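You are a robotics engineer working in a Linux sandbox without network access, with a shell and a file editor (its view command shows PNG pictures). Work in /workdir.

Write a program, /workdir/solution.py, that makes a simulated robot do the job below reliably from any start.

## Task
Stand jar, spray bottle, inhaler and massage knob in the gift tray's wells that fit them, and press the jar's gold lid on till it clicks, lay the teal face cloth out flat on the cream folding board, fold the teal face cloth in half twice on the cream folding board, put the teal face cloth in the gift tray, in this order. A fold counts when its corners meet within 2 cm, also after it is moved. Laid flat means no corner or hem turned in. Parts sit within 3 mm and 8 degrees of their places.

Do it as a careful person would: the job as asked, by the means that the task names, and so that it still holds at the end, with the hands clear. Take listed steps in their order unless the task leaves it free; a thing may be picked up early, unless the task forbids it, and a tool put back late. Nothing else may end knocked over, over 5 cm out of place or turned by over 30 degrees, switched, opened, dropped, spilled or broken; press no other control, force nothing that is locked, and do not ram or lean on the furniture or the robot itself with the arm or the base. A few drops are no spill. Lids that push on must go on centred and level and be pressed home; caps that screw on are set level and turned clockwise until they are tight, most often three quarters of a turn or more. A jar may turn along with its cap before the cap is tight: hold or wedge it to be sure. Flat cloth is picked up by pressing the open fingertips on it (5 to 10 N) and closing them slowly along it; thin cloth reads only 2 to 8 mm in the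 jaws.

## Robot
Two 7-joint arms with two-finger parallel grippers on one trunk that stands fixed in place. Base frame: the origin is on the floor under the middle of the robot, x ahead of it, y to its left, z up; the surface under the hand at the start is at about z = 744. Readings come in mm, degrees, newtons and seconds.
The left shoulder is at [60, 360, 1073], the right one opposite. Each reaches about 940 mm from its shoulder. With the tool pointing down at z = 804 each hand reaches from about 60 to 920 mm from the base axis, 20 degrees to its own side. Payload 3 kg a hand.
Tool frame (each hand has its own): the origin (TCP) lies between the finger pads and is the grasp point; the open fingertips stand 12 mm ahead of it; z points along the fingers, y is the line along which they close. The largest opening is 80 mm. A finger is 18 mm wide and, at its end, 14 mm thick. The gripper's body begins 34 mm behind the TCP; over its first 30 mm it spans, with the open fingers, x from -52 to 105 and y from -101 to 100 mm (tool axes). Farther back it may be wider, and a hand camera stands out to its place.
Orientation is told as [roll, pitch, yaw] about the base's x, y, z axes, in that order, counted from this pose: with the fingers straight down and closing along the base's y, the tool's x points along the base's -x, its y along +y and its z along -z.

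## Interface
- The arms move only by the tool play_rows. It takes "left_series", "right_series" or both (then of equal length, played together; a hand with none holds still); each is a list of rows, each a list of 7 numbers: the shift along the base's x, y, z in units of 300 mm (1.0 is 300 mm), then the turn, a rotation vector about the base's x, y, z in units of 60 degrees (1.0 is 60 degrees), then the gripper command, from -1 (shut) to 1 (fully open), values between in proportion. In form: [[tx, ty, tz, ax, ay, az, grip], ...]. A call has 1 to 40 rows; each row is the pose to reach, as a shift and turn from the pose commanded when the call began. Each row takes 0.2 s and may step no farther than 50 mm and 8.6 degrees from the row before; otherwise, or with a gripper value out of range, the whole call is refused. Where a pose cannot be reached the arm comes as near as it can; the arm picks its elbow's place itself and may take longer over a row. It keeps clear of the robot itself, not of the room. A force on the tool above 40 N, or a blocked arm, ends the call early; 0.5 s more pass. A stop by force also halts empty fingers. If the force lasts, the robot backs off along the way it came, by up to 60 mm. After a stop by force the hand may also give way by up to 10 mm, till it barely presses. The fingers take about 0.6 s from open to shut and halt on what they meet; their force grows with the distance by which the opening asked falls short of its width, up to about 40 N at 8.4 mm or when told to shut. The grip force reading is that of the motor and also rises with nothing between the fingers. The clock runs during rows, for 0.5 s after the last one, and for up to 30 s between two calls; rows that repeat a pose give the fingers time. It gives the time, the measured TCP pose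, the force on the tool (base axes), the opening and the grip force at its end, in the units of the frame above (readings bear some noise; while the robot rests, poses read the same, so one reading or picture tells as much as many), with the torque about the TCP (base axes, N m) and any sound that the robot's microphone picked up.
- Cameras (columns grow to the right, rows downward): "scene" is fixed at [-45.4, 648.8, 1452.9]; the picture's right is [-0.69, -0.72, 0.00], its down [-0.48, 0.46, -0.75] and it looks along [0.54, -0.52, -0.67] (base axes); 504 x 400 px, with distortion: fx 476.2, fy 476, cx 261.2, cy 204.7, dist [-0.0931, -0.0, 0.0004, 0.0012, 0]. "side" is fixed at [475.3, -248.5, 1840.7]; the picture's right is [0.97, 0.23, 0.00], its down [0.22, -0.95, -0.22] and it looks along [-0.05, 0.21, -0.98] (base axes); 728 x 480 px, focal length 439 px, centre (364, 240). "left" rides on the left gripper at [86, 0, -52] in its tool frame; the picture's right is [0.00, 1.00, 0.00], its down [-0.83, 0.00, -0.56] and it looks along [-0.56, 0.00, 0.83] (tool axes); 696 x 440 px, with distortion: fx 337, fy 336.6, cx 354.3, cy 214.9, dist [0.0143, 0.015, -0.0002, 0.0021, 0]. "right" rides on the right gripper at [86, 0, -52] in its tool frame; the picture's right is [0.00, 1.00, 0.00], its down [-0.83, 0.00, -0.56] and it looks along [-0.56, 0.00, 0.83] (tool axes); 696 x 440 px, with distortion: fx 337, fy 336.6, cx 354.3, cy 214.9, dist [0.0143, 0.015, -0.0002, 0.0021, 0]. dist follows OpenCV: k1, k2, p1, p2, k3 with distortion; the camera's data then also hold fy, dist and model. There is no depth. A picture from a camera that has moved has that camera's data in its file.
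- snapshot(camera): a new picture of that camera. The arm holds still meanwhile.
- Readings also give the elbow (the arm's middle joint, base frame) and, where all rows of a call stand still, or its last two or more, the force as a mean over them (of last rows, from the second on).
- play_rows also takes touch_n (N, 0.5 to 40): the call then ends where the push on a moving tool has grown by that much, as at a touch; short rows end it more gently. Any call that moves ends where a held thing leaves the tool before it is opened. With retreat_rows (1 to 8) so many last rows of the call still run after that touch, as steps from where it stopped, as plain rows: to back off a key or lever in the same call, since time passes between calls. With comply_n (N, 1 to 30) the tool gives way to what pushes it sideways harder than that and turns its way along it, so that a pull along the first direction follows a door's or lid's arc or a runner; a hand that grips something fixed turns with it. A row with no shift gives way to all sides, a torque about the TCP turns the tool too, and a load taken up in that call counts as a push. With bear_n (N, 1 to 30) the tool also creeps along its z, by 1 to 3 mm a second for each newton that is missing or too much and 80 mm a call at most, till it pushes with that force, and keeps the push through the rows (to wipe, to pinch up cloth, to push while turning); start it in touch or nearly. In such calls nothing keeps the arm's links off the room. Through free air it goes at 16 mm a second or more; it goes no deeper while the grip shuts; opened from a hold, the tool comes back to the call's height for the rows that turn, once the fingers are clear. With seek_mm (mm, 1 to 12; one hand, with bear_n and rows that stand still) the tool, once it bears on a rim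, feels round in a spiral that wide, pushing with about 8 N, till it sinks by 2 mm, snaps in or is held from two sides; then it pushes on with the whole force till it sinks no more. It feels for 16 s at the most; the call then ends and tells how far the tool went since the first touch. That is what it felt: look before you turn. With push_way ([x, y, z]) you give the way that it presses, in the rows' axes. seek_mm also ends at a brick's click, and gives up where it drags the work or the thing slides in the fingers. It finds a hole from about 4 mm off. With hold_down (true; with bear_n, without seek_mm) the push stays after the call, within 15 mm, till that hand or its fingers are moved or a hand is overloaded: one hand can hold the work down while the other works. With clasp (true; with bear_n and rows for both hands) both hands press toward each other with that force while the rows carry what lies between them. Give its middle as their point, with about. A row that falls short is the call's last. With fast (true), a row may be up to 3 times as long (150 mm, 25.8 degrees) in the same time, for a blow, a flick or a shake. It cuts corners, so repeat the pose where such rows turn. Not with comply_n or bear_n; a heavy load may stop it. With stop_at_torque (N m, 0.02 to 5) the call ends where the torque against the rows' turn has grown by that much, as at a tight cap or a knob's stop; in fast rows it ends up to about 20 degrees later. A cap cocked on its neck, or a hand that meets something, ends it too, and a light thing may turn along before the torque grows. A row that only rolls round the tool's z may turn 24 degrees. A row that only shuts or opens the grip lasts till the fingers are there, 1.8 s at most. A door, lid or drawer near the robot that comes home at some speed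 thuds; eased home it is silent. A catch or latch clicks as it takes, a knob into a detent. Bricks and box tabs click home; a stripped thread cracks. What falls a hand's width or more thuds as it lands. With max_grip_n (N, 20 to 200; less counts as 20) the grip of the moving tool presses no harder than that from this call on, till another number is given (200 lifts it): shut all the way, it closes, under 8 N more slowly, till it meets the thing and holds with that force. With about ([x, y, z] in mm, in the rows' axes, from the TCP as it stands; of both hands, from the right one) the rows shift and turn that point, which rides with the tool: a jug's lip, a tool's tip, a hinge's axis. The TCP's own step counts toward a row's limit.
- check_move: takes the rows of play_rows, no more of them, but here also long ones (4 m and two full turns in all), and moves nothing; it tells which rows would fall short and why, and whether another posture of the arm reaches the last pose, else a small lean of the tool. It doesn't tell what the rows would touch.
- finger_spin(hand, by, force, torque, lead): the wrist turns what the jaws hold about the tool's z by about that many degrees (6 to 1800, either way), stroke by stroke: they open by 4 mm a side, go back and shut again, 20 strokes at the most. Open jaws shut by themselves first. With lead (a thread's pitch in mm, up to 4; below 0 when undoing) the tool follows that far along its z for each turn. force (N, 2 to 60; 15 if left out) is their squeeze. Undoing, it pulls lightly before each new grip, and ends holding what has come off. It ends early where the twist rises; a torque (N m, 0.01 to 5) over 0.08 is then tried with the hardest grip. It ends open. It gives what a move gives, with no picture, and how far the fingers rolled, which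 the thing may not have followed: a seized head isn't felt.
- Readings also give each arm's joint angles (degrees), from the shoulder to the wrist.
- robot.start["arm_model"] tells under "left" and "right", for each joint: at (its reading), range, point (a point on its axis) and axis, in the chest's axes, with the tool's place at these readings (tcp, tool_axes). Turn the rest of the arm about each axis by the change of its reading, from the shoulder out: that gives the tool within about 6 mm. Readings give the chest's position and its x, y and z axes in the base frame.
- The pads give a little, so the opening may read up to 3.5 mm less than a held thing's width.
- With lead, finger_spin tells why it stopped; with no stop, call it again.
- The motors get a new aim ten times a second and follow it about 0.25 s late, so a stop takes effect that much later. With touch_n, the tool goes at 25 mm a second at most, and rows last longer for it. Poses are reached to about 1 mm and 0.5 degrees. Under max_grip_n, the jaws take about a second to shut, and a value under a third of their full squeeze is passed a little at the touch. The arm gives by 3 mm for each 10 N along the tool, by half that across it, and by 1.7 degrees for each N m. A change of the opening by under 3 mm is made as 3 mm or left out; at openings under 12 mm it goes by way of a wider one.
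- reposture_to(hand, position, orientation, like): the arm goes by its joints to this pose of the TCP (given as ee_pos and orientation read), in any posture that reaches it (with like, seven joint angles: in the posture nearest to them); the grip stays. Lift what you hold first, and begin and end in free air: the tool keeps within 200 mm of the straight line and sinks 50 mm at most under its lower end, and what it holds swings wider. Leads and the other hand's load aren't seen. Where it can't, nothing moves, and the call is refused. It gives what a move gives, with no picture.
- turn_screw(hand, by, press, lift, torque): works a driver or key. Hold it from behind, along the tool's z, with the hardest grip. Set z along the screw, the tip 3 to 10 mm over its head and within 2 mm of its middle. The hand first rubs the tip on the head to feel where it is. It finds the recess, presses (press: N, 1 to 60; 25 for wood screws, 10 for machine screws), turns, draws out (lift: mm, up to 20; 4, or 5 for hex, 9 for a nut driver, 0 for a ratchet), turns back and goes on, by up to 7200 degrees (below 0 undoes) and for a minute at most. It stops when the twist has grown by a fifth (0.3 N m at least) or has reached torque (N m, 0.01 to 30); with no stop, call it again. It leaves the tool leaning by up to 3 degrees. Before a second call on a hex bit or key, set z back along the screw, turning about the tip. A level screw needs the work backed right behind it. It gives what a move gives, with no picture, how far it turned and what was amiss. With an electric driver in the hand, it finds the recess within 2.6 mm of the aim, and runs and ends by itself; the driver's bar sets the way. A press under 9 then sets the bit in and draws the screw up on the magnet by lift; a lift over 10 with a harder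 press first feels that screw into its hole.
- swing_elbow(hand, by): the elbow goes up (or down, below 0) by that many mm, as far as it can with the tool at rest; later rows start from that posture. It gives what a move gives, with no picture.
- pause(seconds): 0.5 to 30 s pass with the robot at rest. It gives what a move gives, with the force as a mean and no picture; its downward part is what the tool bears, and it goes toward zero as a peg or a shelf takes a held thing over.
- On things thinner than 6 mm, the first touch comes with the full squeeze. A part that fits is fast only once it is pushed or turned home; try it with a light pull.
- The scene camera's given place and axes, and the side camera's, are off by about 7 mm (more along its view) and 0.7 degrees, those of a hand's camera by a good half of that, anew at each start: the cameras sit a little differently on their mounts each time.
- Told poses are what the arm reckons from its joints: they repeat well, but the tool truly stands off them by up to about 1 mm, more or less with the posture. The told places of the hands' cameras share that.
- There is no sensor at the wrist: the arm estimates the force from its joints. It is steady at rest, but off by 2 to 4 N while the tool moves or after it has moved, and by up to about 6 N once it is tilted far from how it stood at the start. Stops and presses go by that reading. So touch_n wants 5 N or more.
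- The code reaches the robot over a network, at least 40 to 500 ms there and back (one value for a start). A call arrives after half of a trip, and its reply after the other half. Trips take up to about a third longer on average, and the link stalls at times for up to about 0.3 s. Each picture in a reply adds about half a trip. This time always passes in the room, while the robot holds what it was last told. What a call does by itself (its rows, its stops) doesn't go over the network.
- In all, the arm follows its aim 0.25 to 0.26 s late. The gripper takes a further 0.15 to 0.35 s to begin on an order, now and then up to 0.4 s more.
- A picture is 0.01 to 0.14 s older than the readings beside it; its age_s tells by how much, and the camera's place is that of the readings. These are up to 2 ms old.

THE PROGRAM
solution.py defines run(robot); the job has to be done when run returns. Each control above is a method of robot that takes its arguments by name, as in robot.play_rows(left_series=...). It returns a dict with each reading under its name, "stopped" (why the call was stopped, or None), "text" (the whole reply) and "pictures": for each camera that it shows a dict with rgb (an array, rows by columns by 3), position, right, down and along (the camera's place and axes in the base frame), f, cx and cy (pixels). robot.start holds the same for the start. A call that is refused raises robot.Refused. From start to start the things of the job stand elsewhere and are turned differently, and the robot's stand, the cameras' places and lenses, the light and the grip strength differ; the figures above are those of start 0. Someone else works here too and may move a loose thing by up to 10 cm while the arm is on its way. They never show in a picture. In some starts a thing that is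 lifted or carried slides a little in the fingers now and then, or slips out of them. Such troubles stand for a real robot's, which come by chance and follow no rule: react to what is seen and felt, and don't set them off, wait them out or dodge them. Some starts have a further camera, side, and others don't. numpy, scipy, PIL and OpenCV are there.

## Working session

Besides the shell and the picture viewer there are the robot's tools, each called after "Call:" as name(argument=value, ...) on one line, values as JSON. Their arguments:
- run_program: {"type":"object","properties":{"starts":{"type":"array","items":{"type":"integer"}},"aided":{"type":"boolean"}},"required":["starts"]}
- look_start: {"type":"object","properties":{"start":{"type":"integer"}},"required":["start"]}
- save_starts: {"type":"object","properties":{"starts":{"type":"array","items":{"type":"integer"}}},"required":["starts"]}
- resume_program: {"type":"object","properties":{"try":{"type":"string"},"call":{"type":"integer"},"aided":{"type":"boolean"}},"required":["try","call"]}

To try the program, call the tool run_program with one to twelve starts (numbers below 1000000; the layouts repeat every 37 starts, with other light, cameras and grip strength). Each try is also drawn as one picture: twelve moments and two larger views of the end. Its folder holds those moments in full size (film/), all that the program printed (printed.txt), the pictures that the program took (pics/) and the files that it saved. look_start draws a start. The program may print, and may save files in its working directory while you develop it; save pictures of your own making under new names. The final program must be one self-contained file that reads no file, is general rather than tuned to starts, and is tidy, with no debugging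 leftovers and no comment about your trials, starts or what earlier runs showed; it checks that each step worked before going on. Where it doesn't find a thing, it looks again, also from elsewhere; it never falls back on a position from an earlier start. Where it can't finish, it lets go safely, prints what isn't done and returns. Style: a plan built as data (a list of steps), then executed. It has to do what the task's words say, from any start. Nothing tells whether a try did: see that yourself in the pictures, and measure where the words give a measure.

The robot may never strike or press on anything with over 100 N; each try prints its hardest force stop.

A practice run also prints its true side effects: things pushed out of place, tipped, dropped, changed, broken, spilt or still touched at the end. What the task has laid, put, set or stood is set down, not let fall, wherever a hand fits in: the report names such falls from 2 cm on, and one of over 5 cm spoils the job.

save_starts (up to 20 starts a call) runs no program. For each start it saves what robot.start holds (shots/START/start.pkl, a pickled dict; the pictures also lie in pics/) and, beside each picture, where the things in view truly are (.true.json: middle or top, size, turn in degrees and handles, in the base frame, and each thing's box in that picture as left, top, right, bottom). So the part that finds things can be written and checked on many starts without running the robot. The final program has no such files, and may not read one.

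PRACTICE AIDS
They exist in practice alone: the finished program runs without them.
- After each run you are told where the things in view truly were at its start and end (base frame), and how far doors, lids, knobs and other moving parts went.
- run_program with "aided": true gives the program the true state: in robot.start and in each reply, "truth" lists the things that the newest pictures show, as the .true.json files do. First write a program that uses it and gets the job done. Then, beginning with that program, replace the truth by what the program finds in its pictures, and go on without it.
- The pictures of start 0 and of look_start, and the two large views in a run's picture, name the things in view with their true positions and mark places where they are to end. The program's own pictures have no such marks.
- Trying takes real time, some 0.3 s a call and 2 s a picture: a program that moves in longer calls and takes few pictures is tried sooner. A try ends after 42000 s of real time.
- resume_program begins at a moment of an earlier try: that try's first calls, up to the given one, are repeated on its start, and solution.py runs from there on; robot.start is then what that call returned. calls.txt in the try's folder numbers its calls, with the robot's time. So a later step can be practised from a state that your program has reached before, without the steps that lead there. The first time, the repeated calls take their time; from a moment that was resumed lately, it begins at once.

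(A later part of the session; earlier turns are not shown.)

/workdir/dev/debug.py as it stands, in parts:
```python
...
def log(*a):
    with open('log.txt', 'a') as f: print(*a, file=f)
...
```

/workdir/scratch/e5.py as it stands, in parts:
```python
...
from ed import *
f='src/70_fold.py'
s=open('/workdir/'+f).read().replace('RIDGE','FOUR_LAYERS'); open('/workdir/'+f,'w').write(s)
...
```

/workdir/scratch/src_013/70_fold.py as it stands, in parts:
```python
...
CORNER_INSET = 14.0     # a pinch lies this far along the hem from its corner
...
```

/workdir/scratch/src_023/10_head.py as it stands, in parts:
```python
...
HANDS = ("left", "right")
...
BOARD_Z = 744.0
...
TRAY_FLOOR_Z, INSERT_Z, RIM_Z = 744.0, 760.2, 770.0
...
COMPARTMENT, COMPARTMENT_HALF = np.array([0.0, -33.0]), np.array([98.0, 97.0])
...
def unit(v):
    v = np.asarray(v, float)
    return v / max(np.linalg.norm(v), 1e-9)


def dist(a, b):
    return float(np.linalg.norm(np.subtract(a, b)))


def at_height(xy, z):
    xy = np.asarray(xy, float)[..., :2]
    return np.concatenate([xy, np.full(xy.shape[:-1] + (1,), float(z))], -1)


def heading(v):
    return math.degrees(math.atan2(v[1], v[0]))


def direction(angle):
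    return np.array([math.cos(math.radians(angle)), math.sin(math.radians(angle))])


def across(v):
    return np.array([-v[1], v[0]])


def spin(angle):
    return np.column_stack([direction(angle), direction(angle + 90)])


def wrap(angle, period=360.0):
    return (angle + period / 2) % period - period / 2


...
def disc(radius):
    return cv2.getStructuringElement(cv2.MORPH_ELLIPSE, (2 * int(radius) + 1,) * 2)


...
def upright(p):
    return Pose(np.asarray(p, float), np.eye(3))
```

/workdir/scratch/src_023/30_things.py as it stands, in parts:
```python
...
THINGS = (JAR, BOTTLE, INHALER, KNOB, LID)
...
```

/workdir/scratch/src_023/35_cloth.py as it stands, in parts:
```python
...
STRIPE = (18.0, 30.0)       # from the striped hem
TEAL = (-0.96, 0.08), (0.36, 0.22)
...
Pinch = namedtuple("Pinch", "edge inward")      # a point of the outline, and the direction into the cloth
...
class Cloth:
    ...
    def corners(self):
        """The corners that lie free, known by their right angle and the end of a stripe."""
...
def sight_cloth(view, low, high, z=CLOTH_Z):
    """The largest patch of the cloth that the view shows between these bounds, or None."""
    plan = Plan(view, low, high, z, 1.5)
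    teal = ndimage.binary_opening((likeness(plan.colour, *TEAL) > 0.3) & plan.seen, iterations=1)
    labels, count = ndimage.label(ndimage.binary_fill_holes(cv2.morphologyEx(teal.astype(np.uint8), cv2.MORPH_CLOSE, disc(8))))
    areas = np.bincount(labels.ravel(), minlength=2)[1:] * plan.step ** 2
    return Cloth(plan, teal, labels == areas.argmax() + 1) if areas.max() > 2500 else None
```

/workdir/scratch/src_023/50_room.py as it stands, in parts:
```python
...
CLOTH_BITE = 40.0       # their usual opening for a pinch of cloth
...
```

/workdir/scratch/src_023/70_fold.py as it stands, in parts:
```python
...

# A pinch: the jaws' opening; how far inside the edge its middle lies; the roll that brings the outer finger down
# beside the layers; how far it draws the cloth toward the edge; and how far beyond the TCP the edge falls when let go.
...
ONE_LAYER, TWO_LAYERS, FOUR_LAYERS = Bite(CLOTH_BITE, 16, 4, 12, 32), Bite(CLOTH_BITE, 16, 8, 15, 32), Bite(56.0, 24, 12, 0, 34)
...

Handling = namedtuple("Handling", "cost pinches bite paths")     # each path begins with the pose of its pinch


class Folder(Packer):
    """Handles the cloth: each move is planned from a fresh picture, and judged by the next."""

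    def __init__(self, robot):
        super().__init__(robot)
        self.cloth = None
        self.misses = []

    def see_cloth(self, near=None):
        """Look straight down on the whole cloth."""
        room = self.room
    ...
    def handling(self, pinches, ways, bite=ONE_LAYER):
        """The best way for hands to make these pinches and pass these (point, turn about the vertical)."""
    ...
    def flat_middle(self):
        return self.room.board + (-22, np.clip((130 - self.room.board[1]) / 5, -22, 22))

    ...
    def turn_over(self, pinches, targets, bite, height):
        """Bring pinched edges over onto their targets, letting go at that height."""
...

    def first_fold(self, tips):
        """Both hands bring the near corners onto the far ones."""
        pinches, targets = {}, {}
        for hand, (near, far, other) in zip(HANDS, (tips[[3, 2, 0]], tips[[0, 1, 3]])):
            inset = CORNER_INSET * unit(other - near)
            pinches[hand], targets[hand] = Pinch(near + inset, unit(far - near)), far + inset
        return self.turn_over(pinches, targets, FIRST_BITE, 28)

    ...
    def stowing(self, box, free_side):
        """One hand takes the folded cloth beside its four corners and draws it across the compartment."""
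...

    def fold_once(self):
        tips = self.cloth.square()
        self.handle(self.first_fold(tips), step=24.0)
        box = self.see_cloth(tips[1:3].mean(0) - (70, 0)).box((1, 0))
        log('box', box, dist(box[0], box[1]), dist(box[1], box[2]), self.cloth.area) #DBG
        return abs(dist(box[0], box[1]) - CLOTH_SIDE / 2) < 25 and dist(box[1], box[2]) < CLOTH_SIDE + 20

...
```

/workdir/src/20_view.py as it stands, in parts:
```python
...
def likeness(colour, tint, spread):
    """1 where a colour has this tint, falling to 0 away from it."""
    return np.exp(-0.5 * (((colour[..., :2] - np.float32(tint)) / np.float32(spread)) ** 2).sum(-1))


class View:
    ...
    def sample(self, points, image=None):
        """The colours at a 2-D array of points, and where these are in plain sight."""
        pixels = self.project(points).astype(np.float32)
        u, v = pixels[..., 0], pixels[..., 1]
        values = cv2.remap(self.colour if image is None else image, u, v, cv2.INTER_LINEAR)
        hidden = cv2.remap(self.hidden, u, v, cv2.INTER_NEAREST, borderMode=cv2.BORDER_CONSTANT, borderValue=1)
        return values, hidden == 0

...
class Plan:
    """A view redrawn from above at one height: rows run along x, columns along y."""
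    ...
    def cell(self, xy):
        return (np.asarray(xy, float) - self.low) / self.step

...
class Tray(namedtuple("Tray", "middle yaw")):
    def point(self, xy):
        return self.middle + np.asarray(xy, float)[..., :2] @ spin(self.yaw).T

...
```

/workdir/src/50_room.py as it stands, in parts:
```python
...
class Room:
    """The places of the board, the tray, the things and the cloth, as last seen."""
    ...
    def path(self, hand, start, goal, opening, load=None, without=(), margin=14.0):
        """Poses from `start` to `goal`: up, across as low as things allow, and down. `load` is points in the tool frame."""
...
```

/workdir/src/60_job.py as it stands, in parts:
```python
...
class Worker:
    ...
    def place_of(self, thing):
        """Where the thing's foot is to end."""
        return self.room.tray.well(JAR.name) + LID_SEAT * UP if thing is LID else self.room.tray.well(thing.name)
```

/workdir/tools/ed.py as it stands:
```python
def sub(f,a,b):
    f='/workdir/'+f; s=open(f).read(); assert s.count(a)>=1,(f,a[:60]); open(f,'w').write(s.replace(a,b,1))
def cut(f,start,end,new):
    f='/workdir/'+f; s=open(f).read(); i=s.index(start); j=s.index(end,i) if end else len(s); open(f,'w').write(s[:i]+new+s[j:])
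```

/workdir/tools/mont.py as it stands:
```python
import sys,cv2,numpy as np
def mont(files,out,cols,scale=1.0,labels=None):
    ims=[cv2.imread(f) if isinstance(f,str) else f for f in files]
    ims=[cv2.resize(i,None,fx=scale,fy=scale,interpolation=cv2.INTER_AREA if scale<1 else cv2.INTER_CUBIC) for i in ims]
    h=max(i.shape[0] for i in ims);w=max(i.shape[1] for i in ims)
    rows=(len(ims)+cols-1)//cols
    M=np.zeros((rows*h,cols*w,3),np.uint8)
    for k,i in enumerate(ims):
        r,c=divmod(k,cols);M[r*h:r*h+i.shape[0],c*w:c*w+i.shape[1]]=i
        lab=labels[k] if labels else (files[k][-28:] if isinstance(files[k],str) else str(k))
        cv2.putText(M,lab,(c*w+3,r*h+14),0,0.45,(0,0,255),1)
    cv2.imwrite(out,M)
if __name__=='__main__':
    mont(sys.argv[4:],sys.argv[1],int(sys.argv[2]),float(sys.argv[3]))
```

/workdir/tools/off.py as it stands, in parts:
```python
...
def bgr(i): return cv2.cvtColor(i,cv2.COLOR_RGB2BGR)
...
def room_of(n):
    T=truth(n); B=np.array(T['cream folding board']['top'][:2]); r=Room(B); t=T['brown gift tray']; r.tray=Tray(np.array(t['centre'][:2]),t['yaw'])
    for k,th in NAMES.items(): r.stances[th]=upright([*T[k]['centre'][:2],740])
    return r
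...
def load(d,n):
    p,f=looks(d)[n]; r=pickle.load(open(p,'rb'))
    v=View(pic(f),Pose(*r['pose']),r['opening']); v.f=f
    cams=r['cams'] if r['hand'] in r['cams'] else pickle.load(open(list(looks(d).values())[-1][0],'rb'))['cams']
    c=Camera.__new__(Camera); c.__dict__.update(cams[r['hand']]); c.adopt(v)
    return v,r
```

```bash
cd /workdir; cat tools/off.py; cat scratch/t40.py; python3 - <<'E'
import pickle,glob
f=sorted(glob.glob('runs/023_start2/v*.pkl'))[-1]
r=pickle.load(open(f,'rb'))
for t in r['truth']:
    if 'cloth' in t['name']: print(t)
E
```

```text
import sys,json,glob,os,time,re,pickle
sys.path.insert(0,'/workdir/tools')
from mont import mont
import numpy as np, cv2
np.set_printoptions(precision=2,suppress=True,linewidth=200)
import types,builtins
builtins.log=lambda *a:None
sol=types.ModuleType('sol'); sys.modules['sol']=sol
for f in sorted(glob.glob('/workdir/src/*.py')):
    exec(compile(open(f).read(),f,'exec'),sol.__dict__)
globals().update({k:v for k,v in sol.__dict__.items() if not k.startswith('__')})
def pic(f):
    d=json.load(open(f[:-4]+'.json')); d['rgb']=cv2.cvtColor(cv2.imread(f),cv2.COLOR_BGR2RGB); return d
def run8(d):
    m=json.load(open(d+'/meta.json')); fs=[f for f in sorted(glob.glob(d+'/pics/*.png')) if not os.path.basename(f).startswith('000')]
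    out=[]
    for f,(c,tag,p,R) in zip(fs,m['tags']):
        v=View(pic(f),Pose(np.array(p),np.array(R)),80); v.f=f
        out.append((c,tag,v))
    return out,m['T']
def bgr(i): return cv2.cvtColor(i,cv2.COLOR_RGB2BGR)
def cal8(d):
    vs,T=run8(d)
    b=find_board([v for c,tag,v in vs if tag=='survey'])
    Bs={}
    for h in HANDS:
        cam=Camera([v for c,tag,v in vs if c==h and tag in('survey','cal')],b); assert cam.fits
        Bs[h]=cam.board
        for c,tag,v in vs:
            if c==h: cam.adopt(v)
    return vs,T,Bs
NAMES=dict(zip(['green balm jar','sealed spray bottle','white inhaler stick','wooden massage knob','gold lid'],THINGS))
def truth(n):
    T={}
    for f in glob.glob(f'/workdir/shots/{n}/**/*.true.json',recursive=True):
        d=json.load(open(f)); d=d if isinstance(d,list) else d.get('things',d)
        for t in d: T[t['name']]=t
    return T
def room_of(n):
    T=truth(n); B=np.array(T['cream folding board']['top'][:2]); r=Room(B); t=T['brown gift tray']; r.tray=Tray(np.array(t['centre'][:2]),t['yaw'])
    for k,th in NAMES.items(): r.stances[th]=upright([*T[k]['centre'][:2],740])
    return r
def looks(d):
    """{debug call number: (View, record)} of a run."""
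    ps=sorted(glob.glob(d+'/v*.pkl'),key=lambda f:int(os.path.basename(f)[1:-4])); fs=sorted([f for f in glob.glob(d+'/pics/*.png') if not os.path.basename(f).startswith('000') and ('left' in f[-9:] or 'right' in f[-10:])],key=lambda f:int(os.path.basename(f).split('_')[0]))
    return {int(os.path.basename(p)[1:-4]):(p,f) for p,f in zip(ps,fs[len(fs)-len(ps):])}
def load(d,n):
    p,f=looks(d)[n]; r=pickle.load(open(p,'rb'))
    v=View(pic(f),Pose(*r['pose']),r['opening']); v.f=f
    cams=r['cams'] if r['hand'] in r['cams'] else pickle.load(open(list(looks(d).values())[-1][0],'rb'))['cams']
    c=Camera.__new__(Camera); c.__dict__.update(cams[r['hand']]); c.adopt(v)
    return v,r
import sys; sys.path.insert(0,'/workdir/tools')
from off import *
ims=[];labs=[]
mark=sys.argv[1]=='1'
for d in sys.argv[2:]:
    d='/workdir/runs/'+d; last=None
    for l in open(d+'/log.txt'):
        m=re.match(r'#(\d+) look (left|right)',l)
        if m: last=int(m.group(1))
        if l.startswith('close look'):
            v,r=load(d,last); T=[t for t in r['truth'] if t['name']=='teal face cloth'][0]; C=np.array(T['own_corners'],float)
            c=v.project(np.median(C,0)); x,y=np.clip(np.round(c).astype(int),(60,60),(636,380))
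            im=cv2.resize(bgr(v.rgb)[y-60:y+60,x-60:x+60],None,fx=3,fy=3,interpolation=cv2.INTER_CUBIC)
            if mark:
                for k,p in enumerate(v.project(C[np.argsort(C[:,2])])):
                    q=((p-(x-60,y-60)+.5)*3).astype(int); cv2.circle(im,tuple(q.tolist()),3,[(0,0,255),(0,160,255),(0,255,255),(255,0,255)][k],-1)
            ims.append(im); labs.append(f"{d.split('start')[1]} #{last}")
mont(ims,'/workdir/scratch/m.png',4,1.0,labs)
{'name': 'teal face cloth', 'centre': [471.0, -336.0, 762.0], 'corners': [[379.0, -294.0, 756.0], [434.0, -414.0, 757.0], [549.0, -409.0, 751.0], [519.0, -264.0, 754.0]], 'top_z': 800.0, 'own_corners': [[549.0, -409.0, 751.0], [543.0, -411.0, 747.0], [566.0, -358.0, 770.0], [515.0, -403.0, 773.0]], 'lies_open': 0.24}
```

```bash
cd /workdir; python3 tools/offs.py $(cd runs; ls -d 023_*) 2>&1 | cut -c1-220 | head -40; python3 scratch/t40.py 1 $(cd runs; ls -d 023_*)
```

```text
  12 32/30/32 l-1 F1 (-22,  6) (-21,  2) (-16,  2) ( -5, -1) F2 ( 10,-14) ( 12,-17) ( -5, -6) ( 10,-23)  23 ST (  7, -8) (  0,  5) ( 11,-11)  19 z[ 0.  4.  7. 14.]
  14 40/45/32 l+1 F1 ( -5, -1) ( -2, -2) (-21, -3) (-28, -7) F2 ( -0,  3) (  3,  3) (-13,-31) ( -8,-280) 284
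  14 32/60/32 l+1 F1 ( -4, -1) ( -4, -1) (-11, -2) (-16, -7) F2 (  4,-14) (  6,-14) ( -4,-10) ( -9,-21)  17 ST ( -1,  0) (-11, -3) (-11,-18)  21 z[ 0.  7. 12. 19.]
  14 40/60/22 l+1 F1 (-13,  2) ( -6, -5) (-66,  6) (-25, -2) F2 (  4,-18) ( 11,-24) (  2,-21) ( -3,-34)  17 ST (  8, -2) ( -3, -7) ( -4,-23)  24 z[ 0.  6. 14. 22.]
  16 32/60/22 l+1 F1 ( -4,  3) ( -7, -3) (-13,  3) ( -3, -2) F2 (  2, -7) ( -1,-13) (-10, -1) (  1,-15)  18 ST (  0, -6) ( -7, -1) (  9,-18)  23 z[ 2.  7. 12. 24.]
  16 40/45/22 l+1 F1 (-12,  5) ( -2, -0) ( -7,  2) (-10, -1) F2 (  6,-22) ( 17,-26) (  6,-12) (  2,-28)  18 ST ( 10, -3) ( -4,  5) ( -1,-15)  20 z[ 0.  6. 11. 26.]
  _2 40/60/32 l-1 F1 (-14,  5) ( -8,  1) (-52,  9) ( -7,  0) F2 (  3,-14) ( 11,-19) (  9, -1) (  6,-18)  18 ST (  2,  0) (  7, 15) (  0, -3)  19 z[ 0.  6.  9. 23.]
  _2 40/30/32 l-1 F1 (-10,  1) ( -6, -1) (-75,  5) (-29, -7) F2 (  5,-22) (  9,-23) (-40,-19) ( -1,-67)  62 ST (  6, -1) (-27,-10) ( 28,-51)  68 z[ 0.  4. 26. 23.]
  21 32/45/32 l+1 F1 (-10,  3) ( -9,  0) (-14, -1) ( -9, -1) F2 (  4, -3) (  5, -8) ( -8,  6) ( -0,-14)  22 ST (  3, -5) ( -6,  2) (  7,-21)  27 z[ 0.  5.  9. 26.]
  21 40/30/22 l+1 F1 (-14,  4) (-18,  2) ( -9,  4) (-11, -2) F2 ( 11,-26) (  7,-25) (  3,-19) (  2,-32)  13 ST ( -4,  0) (-13,  4) (-11,-12)  16 z[ 0.  6. 12. 23.]
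  24 40/60/32 l+1 F1 (-11,  3) ( -8, -1) (-14,  3) (-12, -1) F2 (  3,-10) (  6,-14) ( -7, -9) ( -6,-25)  17 ST (  7, -3) ( -8,  1) (  1,-17)  20 z[ 0.  4. 10. 24.]
  24 40/45/22 l+1 F1 (-20,  2) (-26,  2) (-11,  2) ( -9, -2) F2 ( -0,  1) ( -5,  1) (-17,-32) ( 27,-276) 279
  24 32/60/32 l+1 F1 (-11,  6) ( -9,  0) (-20,  0) (-12,  0) F2 (  4,-13) (  7,-19) ( -8, -4) ( -3,-22)  21 ST (  3, -2) (-15,  7) ( -7,-11)  20 z[ 0. 10.  8. 19.]
  28 40/30/22 l-1 F1 (-13,  4) (-13, -2) ( -8,  1) ( -8, -0) F2 ( 12,-28) ( 14,-33) (  2,-19) (  3,-32)  18 ST (  3, -4) ( -3,  3) (  1,-15)  18 z[ 0. 19. 23. 33.]
  28 40/30/32 l-1 F1 (-12,  4) ( -3,  2) ( -3,  0) ( -7, -1) F2 ( 11,-22) ( 20,-26) (  9,-15) (  7,-31)  16 ST (  9, -6) (  2,  2) (  1,-13)  15 z[ 0.  7.  7. 28.]
  _5 32/45/22 l-1 F1 (-20,  5) (-23,  1) (-13, -3) ( -8, -1) F2 (  6,-18) (  7,-21) (  4,-13) (  8,-28)  16 ST (  2, -2) (  4, -2) ( 10,-18)  21 z[ 0.  6. 11. 19.]
  _7 40/30/32 l-1 F1 (-11,  4) ( -9, -0) (-10,  1) (-12, -1) F2 ( 10,-21) ( 13,-24) (  3, -9) (  1,-24)  18 ST (  4, -2) ( -9,  7) ( -7,  5)  15 z[ 0. 11.  3. 35.]
  _7 32/60/22 l-1 F1 ( -8,  3) ( -8,  0) (-12,  2) ( -9, -1) F2 ( -1,  3) ( -1,  0) ( -8, -7) ( 46,-221) 229
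  _7 40/45/32 l-1 F1 ( -8, -2) (-11, -3) ( -9, -1) (-13, -5) F2 (  4,-22) (  3,-22) ( -4, -9) (-16,-80)  72 ST ( -5,  0) (-13, 11) (-15, -1)  17 z[ 0.  7.  7. 21.]
  _9 40/45/22 l-1 F1 (-13,  4) ( -8,  0) ( -4,  2) (-10, -3) F2 (  7,-13) ( 12,-16) (  0,  7) ( -3, -6)  26 ST (  2, -1) (-11, 13) (-14, -1)  19 z[ 0. 10. 10. 23.]
  _9 32/45/22 l-1 F1 (-10,  2) (-11, -1) (-11,  1) ( -8, -3) F2 (  4,-23) (  4,-26) ( -4,-15) ( -1,-27)  14 ST ( -2, -1) ( -7,  5) ( -4,-10)  15 z[ 0.  6. 11. 22.]
```

View /workdir/scratch/m.png

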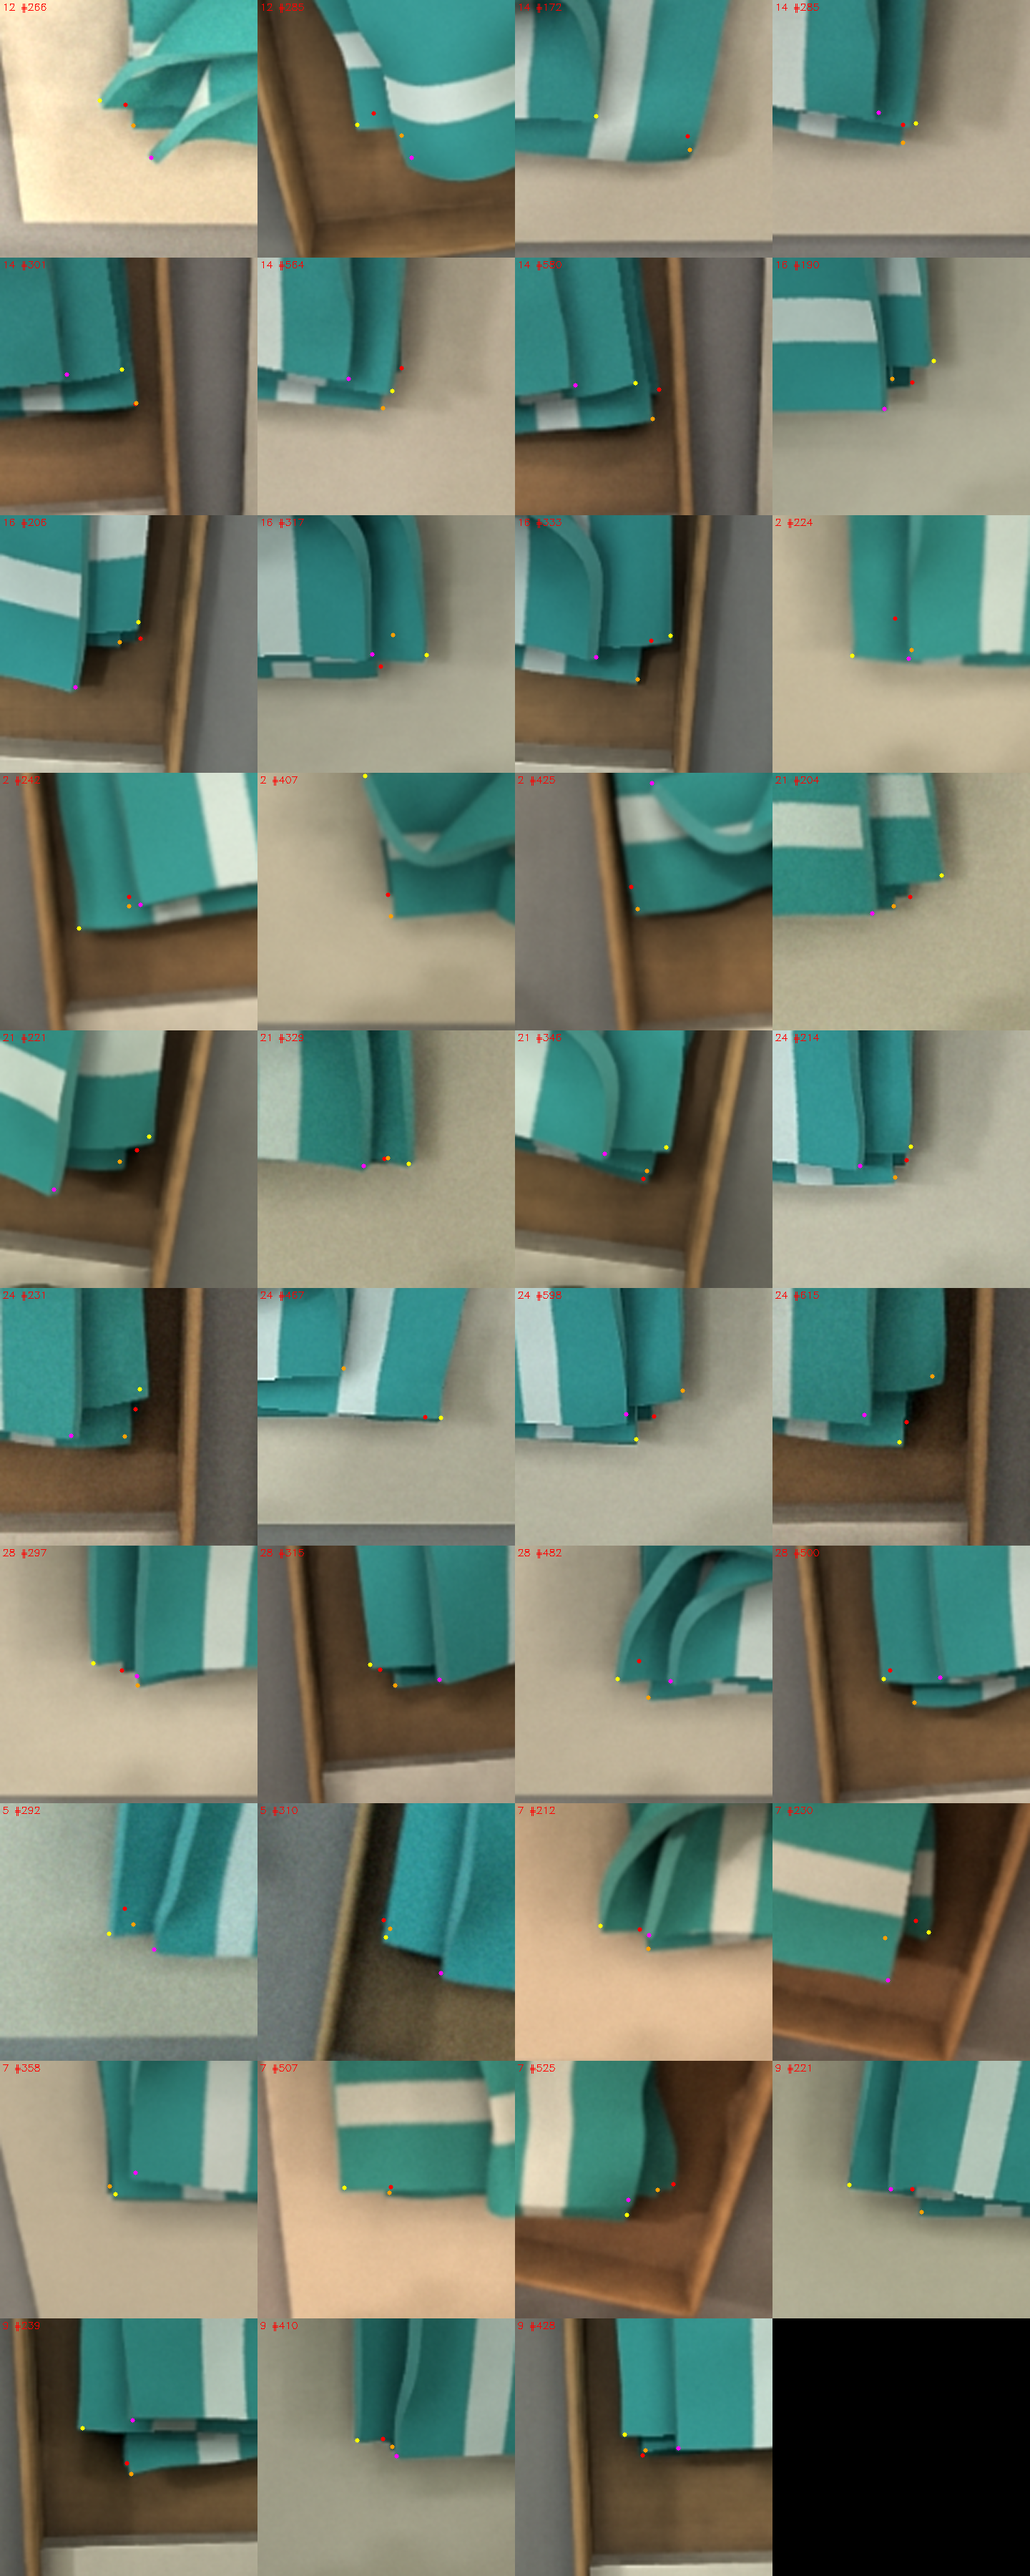

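```bash
cd /workdir; for s in 3 26; do grep -E "^box|^> fold|^< fold|^> handle|^> stow|Stopped" runs/023_start$s/log.txt | tail -5 | cut -c1-200; cat runs/023_start$s/printed.txt | tail -2 | cut -c1-200; done
cat > scratch/t50.py <<'E'
import sys; sys.path.insert(0,'/workdir/tools')
from off import *
class Dummy: start={}
def folder(n):
    f=Folder(Dummy()); f.room=room_of(n); f.placed=set(THINGS); f.room.stances={t:upright(f.place_of(t)) for t in THINGS}; return f
if __name__=='__main__':
  for n in range(37):
    f=folder(n); m=f.flat_middle(); h=148
    out=[]
    for dx in (0,-15,12):
        box=m+(dx,0)+np.array([(0,-h),(h-10,-h),(h-10,h),(0,h)])
        ends=box[1:3]+45*unit(box[0]-box[1]); s=''
        for hand,(edge,target) in itertools.product(HANDS,(ends,ends[::-1])):
            plan=f.turn_over({hand:Pinch(edge,unit(target-edge))},{hand:target},TWO_LAYERS,36)
            s+=f'{plan.cost:4.0f}'
        for edge,target in (ends,ends[::-1]):
            half=box+np.where(((box-box.mean(0))@(target-edge)<0)[:,None],(target-edge)/2,0)
            s+=f' s{f.stowing(half,unit(target-edge)).cost:4.0f}'
        out.append(s)
    print(n,f.room.board,(f.room.tray.middle-f.room.board).round(),round(f.room.tray.yaw),' | '.join(out),flush=True)
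E
time python3 scratch/t50.py
```

```text
> handle H(189,l[506.2 230.8]-3 r[500.3 -39.8]-1 n6)
box [[635.6 -65.2]
< fold_once True
> fold_again
> handle H(inf,l[758.2 -67.2]89 n0)
Stopped: the hands find no way to take the face cloth. Not done: fold it in half again; put it in the gift tray
> handle H(335,l[513.  384.5]0 r[516.7 115.5]1 n6)
box [[660.9  96.8]
< fold_once True
> fold_again
> handle H(inf,l[767.5 100.8]92 n0)
Stopped: the hands find no way to take the face cloth. Not done: fold it in half again; put it in the gift tray
0 [522.  25.] [   0. -326.] 99    1   1   1   8 s  27 s   3 |    1   1   1   1 s  27 s   3 |    1   1   1  25 s  27 s   3
1 [722.  25.] [ -33. -316.] -91  inf  28 inf inf s inf s  34 |  inf  23 125 inf s inf s   6 |  inf  36 inf inf s inf s  34
2 [522.  25.] [ -13. -342.] -85    1   1   1   8 s  18 s   2 |    1   1   1   1 s  18 s   2 |    1   1   1  25 s  18 s   2
3 [672.  75.] [ -28. -320.] -75  inf   9 242 inf s  31 s inf |  inf   1 inf inf s  31 s inf |  inf   9 inf inf s  31 s  10
4 [622. 175.] [  16. -313.] -89   45   1 inf inf s   2 s 121 |    1   1 127 inf s   2 s  46 |   56   1 inf inf s   2 s 305
5 [722.  25.] [ -44. -330.] -101  inf  28 inf inf s inf s  36 |  inf  23 120 inf s inf s   8 |  inf  36 inf inf s inf s  36
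6 [622.  25.] [ -60. -310.] -91  126   1  49 inf s  18 s   2 |  134   1  65 102 s  18 s   2 |   35   1  17 inf s  18 s   2
7 [622. 125.] [  28. -333.] 77    1   1  49 inf s  90 s  17 |    1   1  35 inf s  90 s  17 |    1   1  79 inf s  90 s  17
8 [622. 125.] [ -29. -333.] -99    1   1  49 inf s   3 s   3 |    1   1  35 inf s   3 s   3 |    1   1  79 inf s   3 s   3
9 [572.  75.] [ -35. -323.] -88  125   1  96 inf s  10 s  11 |  136   1 144  80 s  10 s  15 |   70   1  72 inf s  10 s   2
10 [622.  25.] [ -54. -351.] -89   25   1  17 inf s  29 s   2 |   11   1   9 102 s  29 s   2 |   25   1  17 inf s  29 s   2
11 [722.  25.] [ -28. -326.] 81  inf  28 inf inf s inf s  35 |  inf  23 120 inf s inf s   8 |  inf  36 inf inf s inf s  36
12 [672. 175.] [   2. -328.] 98    1   1 inf inf s  22 s  36 |    1   1 inf inf s  22 s  14 |   15   1 inf inf s  22 s  43
13 [522. 175.] [ -50. -345.] -95    1   1  17 inf s   2 s   2 |    1   1  17 inf s   2 s   2 |    1   1  23 inf s   2 s   2
14 [572. 325.] [ -12. -313.] -86  127   1 inf inf s   2 s inf |   61   1 inf inf s   2 s inf |  173   1 inf inf s   2 s inf
15 [572. 125.] [  50. -350.] 80    1   1  23 inf s  34 s 106 |    1   1  17 inf s  34 s 106 |    1   1  23 inf s  34 s 106
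16 [522. 325.] [  51. -319.] -93    1   1 inf inf s   2 s   2 |    1   1 inf inf s   2 s   2 |    1   1 inf inf s   2 s   5
17 [622. 275.] [  47. -332.] -98    1   1 inf inf s   3 s   3 |    1   1 inf inf s   3 s   3 |    1   1 inf inf s   3 s   3
18 [572. 175.] [ -63. -316.] -87   45   1  92 inf s   2 s   2 |   61   1  89 inf s   2 s  46 |    9   1  65 inf s   2 s   2
19 [522. 125.] [ -50. -318.] -87   56   1  64 inf s   2 s  26 |  148   1 156  87 s   2 s 122 |   46   1  55 inf s   2 s   2
20 [622.  25.] [ -58. -335.] -93   25   1  17 inf s  24 s   2 |   11   1   9 102 s  24 s   2 |   25   1  17 inf s  24 s   2
21 [522. 225.] [  44. -332.] -98    1   1  41 inf s   3 s   3 |    1   1  30 inf s   3 s   3 |    1   1  57 inf s   3 s   3
22 [672.  75.] [  40. -313.] -87   36   9  92 inf s  79 s   6 |   25   1  46 inf s  79 s   2 |   53   9 inf inf s  79 s  49
23 [522. 125.] [  45. -316.] -86    1   1   9 inf s   2 s  11 |    1   1   9  87 s   2 s   2 |    1   1  10 inf s   2 s  47
24 [622. 225.] [  -9. -314.] -89  131   1 inf inf s   2 s inf |   56   1 inf inf s   2 s 211 |  inf   1 inf inf s   2 s inf
25 [522.  25.] [   2. -342.] 89    1   1   1   8 s  26 s   4 |    1   1   1   1 s  26 s   4 |    1   1   1  25 s  26 s   4
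26 [672. 275.] [  -6. -319.] -89  111   1 inf inf s   2 s inf |   53   1 inf inf s   2 s 185 |  170   1 inf inf s   2 s inf
27 [572. 325.] [  22. -336.] -83   45   1 inf inf s   3 s 124 |    1   1 inf inf s   3 s  54 |   56   1 inf inf s   3 s inf
28 [622.  25.] [ -33. -319.] -85  180   1  78 inf s  24 s   5 |  134   1 142 102 s  24 s   7 |  177   1  72 inf s  24 s   2
29 [572.  75.] [  61. -337.] 84    1   1   9 inf s 131 s  21 |    1   1   9  80 s 131 s  21 |    1   1  17 inf s 131 s  21
30 [622.  25.] [ -17. -321.] -96   25   1  17 inf s  25 s   3 |   11   1   9 102 s  25 s   3 |   25   1  17 inf s  25 s   3
31 [622.  25.] [  27. -323.] -88   25   1  17 inf s  57 s   2 |   11   1   9 102 s  57 s   2 |   25   1  17 inf s  57 s   2
32 [622.  25.] [  33. -336.] 87   25   1  17 inf s inf s   2 |   11   1   9 102 s 182 s   2 |   25   1  17 inf s inf s   2
33 [622. 225.] [  34. -339.] -91    1   1 inf inf s   2 s  12 |    1   1 inf inf s   2 s   7 |    1   1 inf inf s   2 s  57
34 [622.  25.] [  57. -313.] -80   25   1  17 inf s 139 s   3 |   11   1   9 102 s 139 s   3 |   25   1  17 inf s 139 s  28
35 [572.  75.] [  42. -318.] -91    1   1   9 inf s  18 s   2 |    1   1   9  80 s  18 s   2 |    1   1  17 inf s  18 s   2
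36 [522.  25.] [ -47. -333.] -100    1   1   1   8 s  11 s   3 |    1   1   1   1 s  11 s   3 |    1   1   1  25 s  11 s   3
real	1m1.176s
user	1m1.179s
sys	0m0.092s
```

```bash
cd /workdir; cat tools/ed.py; python3 - <<'E'
import sys; sys.path.insert(0,'tools')
from ed import *
f='src/70_fold.py'
cut(f,"# A pinch: the jaws' opening;","Handling = namedtuple",'''FIRST_SKEW = 7.0    # the first fold is made askew, since the second one leaves its outer layer short

# A pinch: the jaws' opening; how far inside the edge its middle lies; the roll that brings the outer finger down
# beside the layers; how far it draws the cloth toward the edge; how far beyond the TCP the edge falls when let go;
# and the least width that the jaws read with all layers in them.
Bite = namedtuple("Bite", "opening depth roll drag lead least")
RIDGE = Bite(CLOTH_BITE, 0, 0, 0, 0, 2)
ONE_LAYER = Bite(CLOTH_BITE, 16, 4, 12, 32, 2)
CORNER_TIP = Bite(32.0, 12, 5, 10, 23, 2)
TWO_LAYERS = Bite(CLOTH_BITE, 16, 8, 15, 31, 6.4)
FOUR_LAYERS = Bite(56.0, 24, 12, 0, 34, 8.5)

''')
cut(f,"    def first_fold(self, tips):","    def fold_once(self):",'''    def first_fold(self, tips, side):
        """Both hands bring the near corners onto the far ones. The second fold is to go to that side."""
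        pinches, targets = {}, {}
        for hand, (near, far, other) in zip(HANDS, (tips[[3, 2, 0]], tips[[0, 1, 3]])):
            inset = CORNER_INSET * unit(other - near)
            pinches[hand] = Pinch(near + inset, unit(far - near))
            targets[hand] = far + inset + side * FIRST_SKEW * unit(tips[2] - tips[1])
        return self.turn_over(pinches, targets, CORNER_TIP, 28)

    def second_folds(self, box, side):
        """One hand brings a short edge onto the one at that side, holding it near its two corners."""
        ahead = unit(box[1] - box[0])
        for inset, hand in itertools.product((45, 60, 30, 80, 100), HANDS):
            edge, target = (box[1:3] - inset * ahead)[::side]
            plan = self.turn_over({hand: Pinch(edge, unit(target - edge))}, {hand: target + 4 * ahead}, TWO_LAYERS, 36)
            yield plan._replace(cost=plan.cost + 2 * abs(inset - 45))

    def stowings(self, box, side):
        """One hand takes the folded cloth beside its four corners and draws it across the compartment."""
        tray, ahead = self.room.tray, unit(box[1] - box[0])
        middle, tip, aside = tray.point(COMPARTMENT), box[1 + (side > 0)], side * across(ahead)
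        holds = [(1.5 * (inset - 28), Pinch(tip - inset * ahead, -aside)) for inset in (28, 45, 65, 85)]
        holds += [(50 + 1.5 * (inset - 28), Pinch(tip - inset * aside, -ahead)) for inset in (28, 50, 75)]
        for (penalty, pinch), hand in itertools.product(sorted(holds, key=first), HANDS):
            offset = box.mean(0) - pinch.edge - FOUR_LAYERS.lead * pinch.inward
            for change in sorted((wrap(tray.yaw + angle - heading(ahead)) for angle in range(0, 360, 90)), key=abs):
                back = spin(change) @ offset
                ways = [(at_height(box.mean(0) + share * offset, BOARD_Z + height), 0) for share, height in ((-0.6, 100), (0.6, 265))]
                ways += [(at_height(middle + share * back, TRAY_FLOOR_Z + height), change)
                         for share, height in ((1.3, 265), (1.3, 215), (0.9, 165), (0, 110), (-0.8, 62), (-1, 36))]
                plan = self.handling({hand: pinch}, {hand: ways}, FOUR_LAYERS)
                yield plan._replace(cost=plan.cost + penalty + 0.2 * abs(change))

    def foldings(self, tips):
        """For each side to which the second fold may go, what the folding and stowing of a flat cloth would cost."""
        half = np.array([tips[:2].mean(0), tips[1], tips[2], tips[2:].mean(0)]) - 10 * unit(tips[1] - tips[0])
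        for side in (-1, 1):
            quarter = (half + half[[3, 2, 2, 3] if side > 0 else [0, 1, 1, 0]]) / 2 - 10 * side * unit(tips[2] - tips[1])
            costs = [self.first_fold(tips, side).cost, best(self.second_folds(half, side)).cost, best(self.stowings(quarter, side)).cost]
            yield sum(costs), side

''')
sub(f,'''

class Folder(Packer):''','''

def best(plans, good_enough=45):
    """The first of these plans that is good enough, else the best."""
    found = []
    for plan in plans:
        found.append(plan)
        if plan.cost < good_enough:
            break
    return min(found, key=first)


class Folder(Packer):''')
E
cat > scratch/t51.py <<'E'
import sys; sys.path.insert(0,'/workdir/scratch')
from t50 import *
sq=np.array([(-1,-1),(1,-1),(1,1),(-1,1)])*148.
for n in (1,3,14,22,24,26,27,28,32,6,12):
    f=folder(n); t=time.time()
    print(n,f.room.board,(f.flat_middle()-f.room.board).round(),end=': ')
    for dy in (-22,0,22):
        tips=f.room.board+(-22,dy)+sq
        print(f'dy{dy} f1 {f.first_fold(tips,1).cost:.0f}',[round(min(c,999)) for c,s in f.foldings(tips)],end=' ')
    print(round(time.time()-t,1),flush=True)
E
python3 scratch/t51.py
```

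```text
def sub(f,a,b):
    f='/workdir/'+f; s=open(f).read(); assert s.count(a)>=1,(f,a[:60]); open(f,'w').write(s.replace(a,b,1))
def cut(f,start,end,new):
    f='/workdir/'+f; s=open(f).read(); i=s.index(start); j=s.index(end,i) if end else len(s); open(f,'w').write(s[:i]+new+s[j:])
1 [722.  25.] [-22.  21.]: dy-22 f1 19 [257, 353] dy0 f1 20 [157, 339] dy22 f1 23 [82, 326] 4.8
3 [672.  75.] [-22.  11.]: dy-22 f1 1 [227, 198] dy0 f1 1 [318, 198] dy22 f1 9 [12, 207] 2.9
14 [572. 325.] [-22. -22.]: dy-22 f1 81 [225, 174] dy0 f1 208 [178, 301] dy22 f1 125 [140, 199] 5.8
22 [672.  75.] [-22.  11.]: dy-22 f1 1 [36, 106] dy0 f1 1 [18, 119] dy22 f1 9 [8, 100] 7.1
24 [622. 225.] [-22. -19.]: dy-22 f1 36 [74, 115] dy0 f1 40 [98, 117] dy22 f1 74 [53, 131] 4.9
26 [672. 275.] [-22. -22.]: dy-22 f1 271 [228, 343] dy0 f1 inf [188, 999] dy22 f1 inf [999, 999] 5.6
27 [572. 325.] [-22. -22.]: dy-22 f1 62 [85, 95] dy0 f1 57 [102, 89] dy22 f1 93 [252, 97] 3.6
28 [622.  25.] [-22.  21.]: dy-22 f1 1 [70, 120] dy0 f1 1 [62, 127] dy22 f1 1 [4, 99] 5.6
32 [622.  25.] [-22.  21.]: dy-22 f1 1 [11, 82] dy0 f1 1 [3, 133] dy22 f1 1 [3, 166] 7.2
6 [622.  25.] [-22.  21.]: dy-22 f1 1 [35, 81] dy0 f1 1 [3, 84] dy22 f1 1 [3, 62] 1.9
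12 [672. 175.] [-22.  -9.]: dy-22 f1 16 [45, 45] dy0 f1 42 [75, 68] dy22 f1 47 [93, 73] 3.5
```

```bash
cd /workdir; cat > scratch/t52.py <<'E'
import sys; sys.path.insert(0,'/workdir/tools')
from off import *
def corner_tips(view, tip, outward, z):
    plan = Plan(view, tip - 90, tip + 90, z, 0.75)
    teal = ndimage.binary_opening((likeness(plan.colour, *TEAL) > 0.3) & plan.seen, iterations=2)
    if teal.sum() < 1000: return None,plan,teal
    points = plan.grid[teal]
    tips = [points[(points @ (direction(a) @ outward)).argmax()] for a in (25, 65)]
    gaps = (cv2.morphologyEx(teal.astype(np.uint8), cv2.MORPH_CLOSE, disc(13)) > 0) & ~teal
    level = plan.colour[..., 2]
    pale = gaps & (level > np.median(level[teal]) + 0.3)
    if pale.sum()<200: return None,plan,pale
    smooth = ndimage.gaussian_gradient_magnitude(level, 1.0) < 0.022
    labels, count = ndimage.label(ndimage.binary_opening(pale & smooth, iterations=2))
    if not count: return None,plan,pale
    m = labels == np.bincount(labels.ravel())[1:].argmax() + 1
    stripe = plan.grid[m]
    along = np.linalg.svd(stripe - stripe.mean(0), full_matrices=False)[2][0]
    k = np.abs(outward @ along).argmax()
    along = along * np.sign(along @ outward[k])
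    reach = stripe @ along
    end = stripe[reach > reach.max() - 8].mean(0)
    top = end + 6.5 * along + np.mean(STRIPE) * across(along) * np.sign(across(along) @ outward[1 - k])
    return tips + [top],plan,m
def spread(P): return max(dist(a[:2],b[:2]) for a,b in itertools.combinations(P,2))
if __name__=='__main__':
  ims=[];labs=[]
  for d in sys.argv[1:]:
    d='/workdir/runs/'+d; last=None; prev=None
    for l in open(d+'/log.txt'):
        m=re.match(r'#(\d+) look (left|right)',l)
        if m: prev,last=last,int(m.group(1))
        if l.startswith('close look'):
            v,r=load(d,last); T=[t for t in r['truth'] if t['name']=='teal face cloth'][0]; C=np.array(T['own_corners'],float); C=C[np.argsort(C[:,2])]
            room=Room(r['board']); cl=sight_cloth(load(d,prev)[0],room.low-90,room.high+30); box=cl.box((1,0))
            k=np.linalg.norm(box-np.median(C,0)[:2],axis=1).argmin(); tip=box[k]; outward=np.array([unit(tip-box[k-1]),unit(tip-box[(k+1)%4])])
            tips,plan,mask=corner_tips(v,tip,outward,758)
            print(d.split('start')[1],last,'true %.0f'%spread(C),tips and 'meas %.0f'%spread(tips),tips and ('toperr',((tips[2]-C[3,:2])@outward.T).round()),'box %.0f %.0f'%(dist(box[0],box[1]),dist(box[1],box[2])),'fill %.2f'%(cl.area/dist(box[0],box[1])/dist(box[1],box[2])))
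            im=bgr(v.sample(at_height(plan.grid,758),v.rgb)[0]); im[mask]=im[mask]//2+(0,0,100); im=np.ascontiguousarray(im)
            for p in tips or []: cv2.circle(im,tuple(plan.cell(p)[::-1].round().astype(int).tolist()),4,(255,0,0),1)
            for k,p in enumerate(C): cv2.circle(im,tuple(plan.cell(p[:2])[::-1].round().astype(int).tolist()),2,[(0,0,255),(0,160,255),(0,255,255),(255,0,255)][k],-1)
            ims.append(im[30:210,30:210]); labs.append(f"{d.split('start')[1]} #{last}")
  mont(ims,'/workdir/scratch/m.png',8,1.0,labs)
E
python3 scratch/t52.py $(cd runs; ls -d 023_*)
```

```text
12 266 true 23 None None box 157 156 fill 0.95
12 285 true 19 meas 33 ('toperr', array([7., 3.])) box 169 150 fill 0.86
14 172 true 284 meas 3 ('toperr', array([280.,  -2.])) box 155 291 fill 0.75
14 285 true 17 meas 16 ('toperr', array([-5.,  6.])) box 154 155 fill 0.97
14 301 true 21 meas 25 ('toperr', array([-5., -0.])) box 153 158 fill 0.94
14 564 true 17 meas 17 ('toperr', array([-3.,  3.])) box 155 155 fill 0.96
14 580 true 24 meas 27 ('toperr', array([-5.,  0.])) box 158 158 fill 0.94
16 190 true 18 meas 23 ('toperr', array([-1.,  3.])) box 160 158 fill 0.94
16 206 true 23 meas 25 ('toperr', array([-2.,  2.])) box 161 156 fill 0.95
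16 317 true 18 meas 20 ('toperr', array([-4.,  7.])) box 154 164 fill 0.92
16 333 true 20 meas 24 ('toperr', array([-3.,  4.])) box 154 164 fill 0.91
2 224 true 18 meas 21 ('toperr', array([ 4., -4.])) box 156 162 fill 0.96
2 242 true 19 meas 21 ('toperr', array([ 1., -3.])) box 162 160 fill 0.95
2 407 true 62 None None box 159 153 fill 0.95
2 425 true 68 None None box 168 170 fill 0.80
21 204 true 22 meas 23 ('toperr', array([-2.,  2.])) box 156 161 fill 0.94
21 221 true 27 meas 33 ('toperr', array([-4.,  2.])) box 156 160 fill 0.94
21 329 true 13 meas 17 ('toperr', array([-2.,  5.])) box 153 156 fill 0.96
21 346 true 16 meas 16 ('toperr', array([-3.,  4.])) box 156 156 fill 0.91
24 214 true 17 meas 14 ('toperr', array([-3.,  6.])) box 157 155 fill 0.97
24 231 true 20 meas 17 ('toperr', array([-1.,  0.])) box 157 156 fill 0.94
24 467 true 279 meas 18 ('toperr', array([278., -18.])) box 153 294 fill 0.77
24 598 true 21 meas 23 ('toperr', array([-4.,  7.])) box 159 160 fill 0.95
24 615 true 20 meas 26 ('toperr', array([-2.,  4.])) box 158 160 fill 0.93
28 297 true 18 meas 19 ('toperr', array([ 5., -3.])) box 157 159 fill 0.95
28 315 true 18 meas 21 ('toperr', array([-1., -4.])) box 160 168 fill 0.88
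28 482 true 16 meas 57 ('toperr', array([-38., -22.])) box 162 157 fill 0.92
28 500 true 15 meas 20 ('toperr', array([ 0., -5.])) box 161 161 fill 0.91
5 292 true 16 meas 20 ('toperr', array([ 6., -4.])) box 163 156 fill 0.97
5 310 true 21 meas 22 ('toperr', array([ 1., -4.])) box 166 160 fill 0.91
7 212 true 18 meas 18 ('toperr', array([ 3., -2.])) box 157 158 fill 0.94
7 230 true 15 meas 23 ('toperr', array([1., 7.])) box 157 153 fill 0.92
7 358 true 229 meas 11 ('toperr', array([ 4., -1.])) box 167 270 fill 0.70
7 507 true 72 meas 4 ('toperr', array([10., 70.])) box 156 159 fill 0.94
7 525 true 17 meas 22 ('toperr', array([-3., 11.])) box 155 162 fill 0.92
9 221 true 26 meas 15 ('toperr', array([ 5., -2.])) box 159 162 fill 0.93
9 239 true 19 meas 20 ('toperr', array([ 1., -2.])) box 162 159 fill 0.93
9 410 true 14 meas 17 ('toperr', array([ 4., -4.])) box 160 157 fill 0.95
9 428 true 15 meas 21 ('toperr', array([ 1., -4.])) box 163 156 fill 0.94
```

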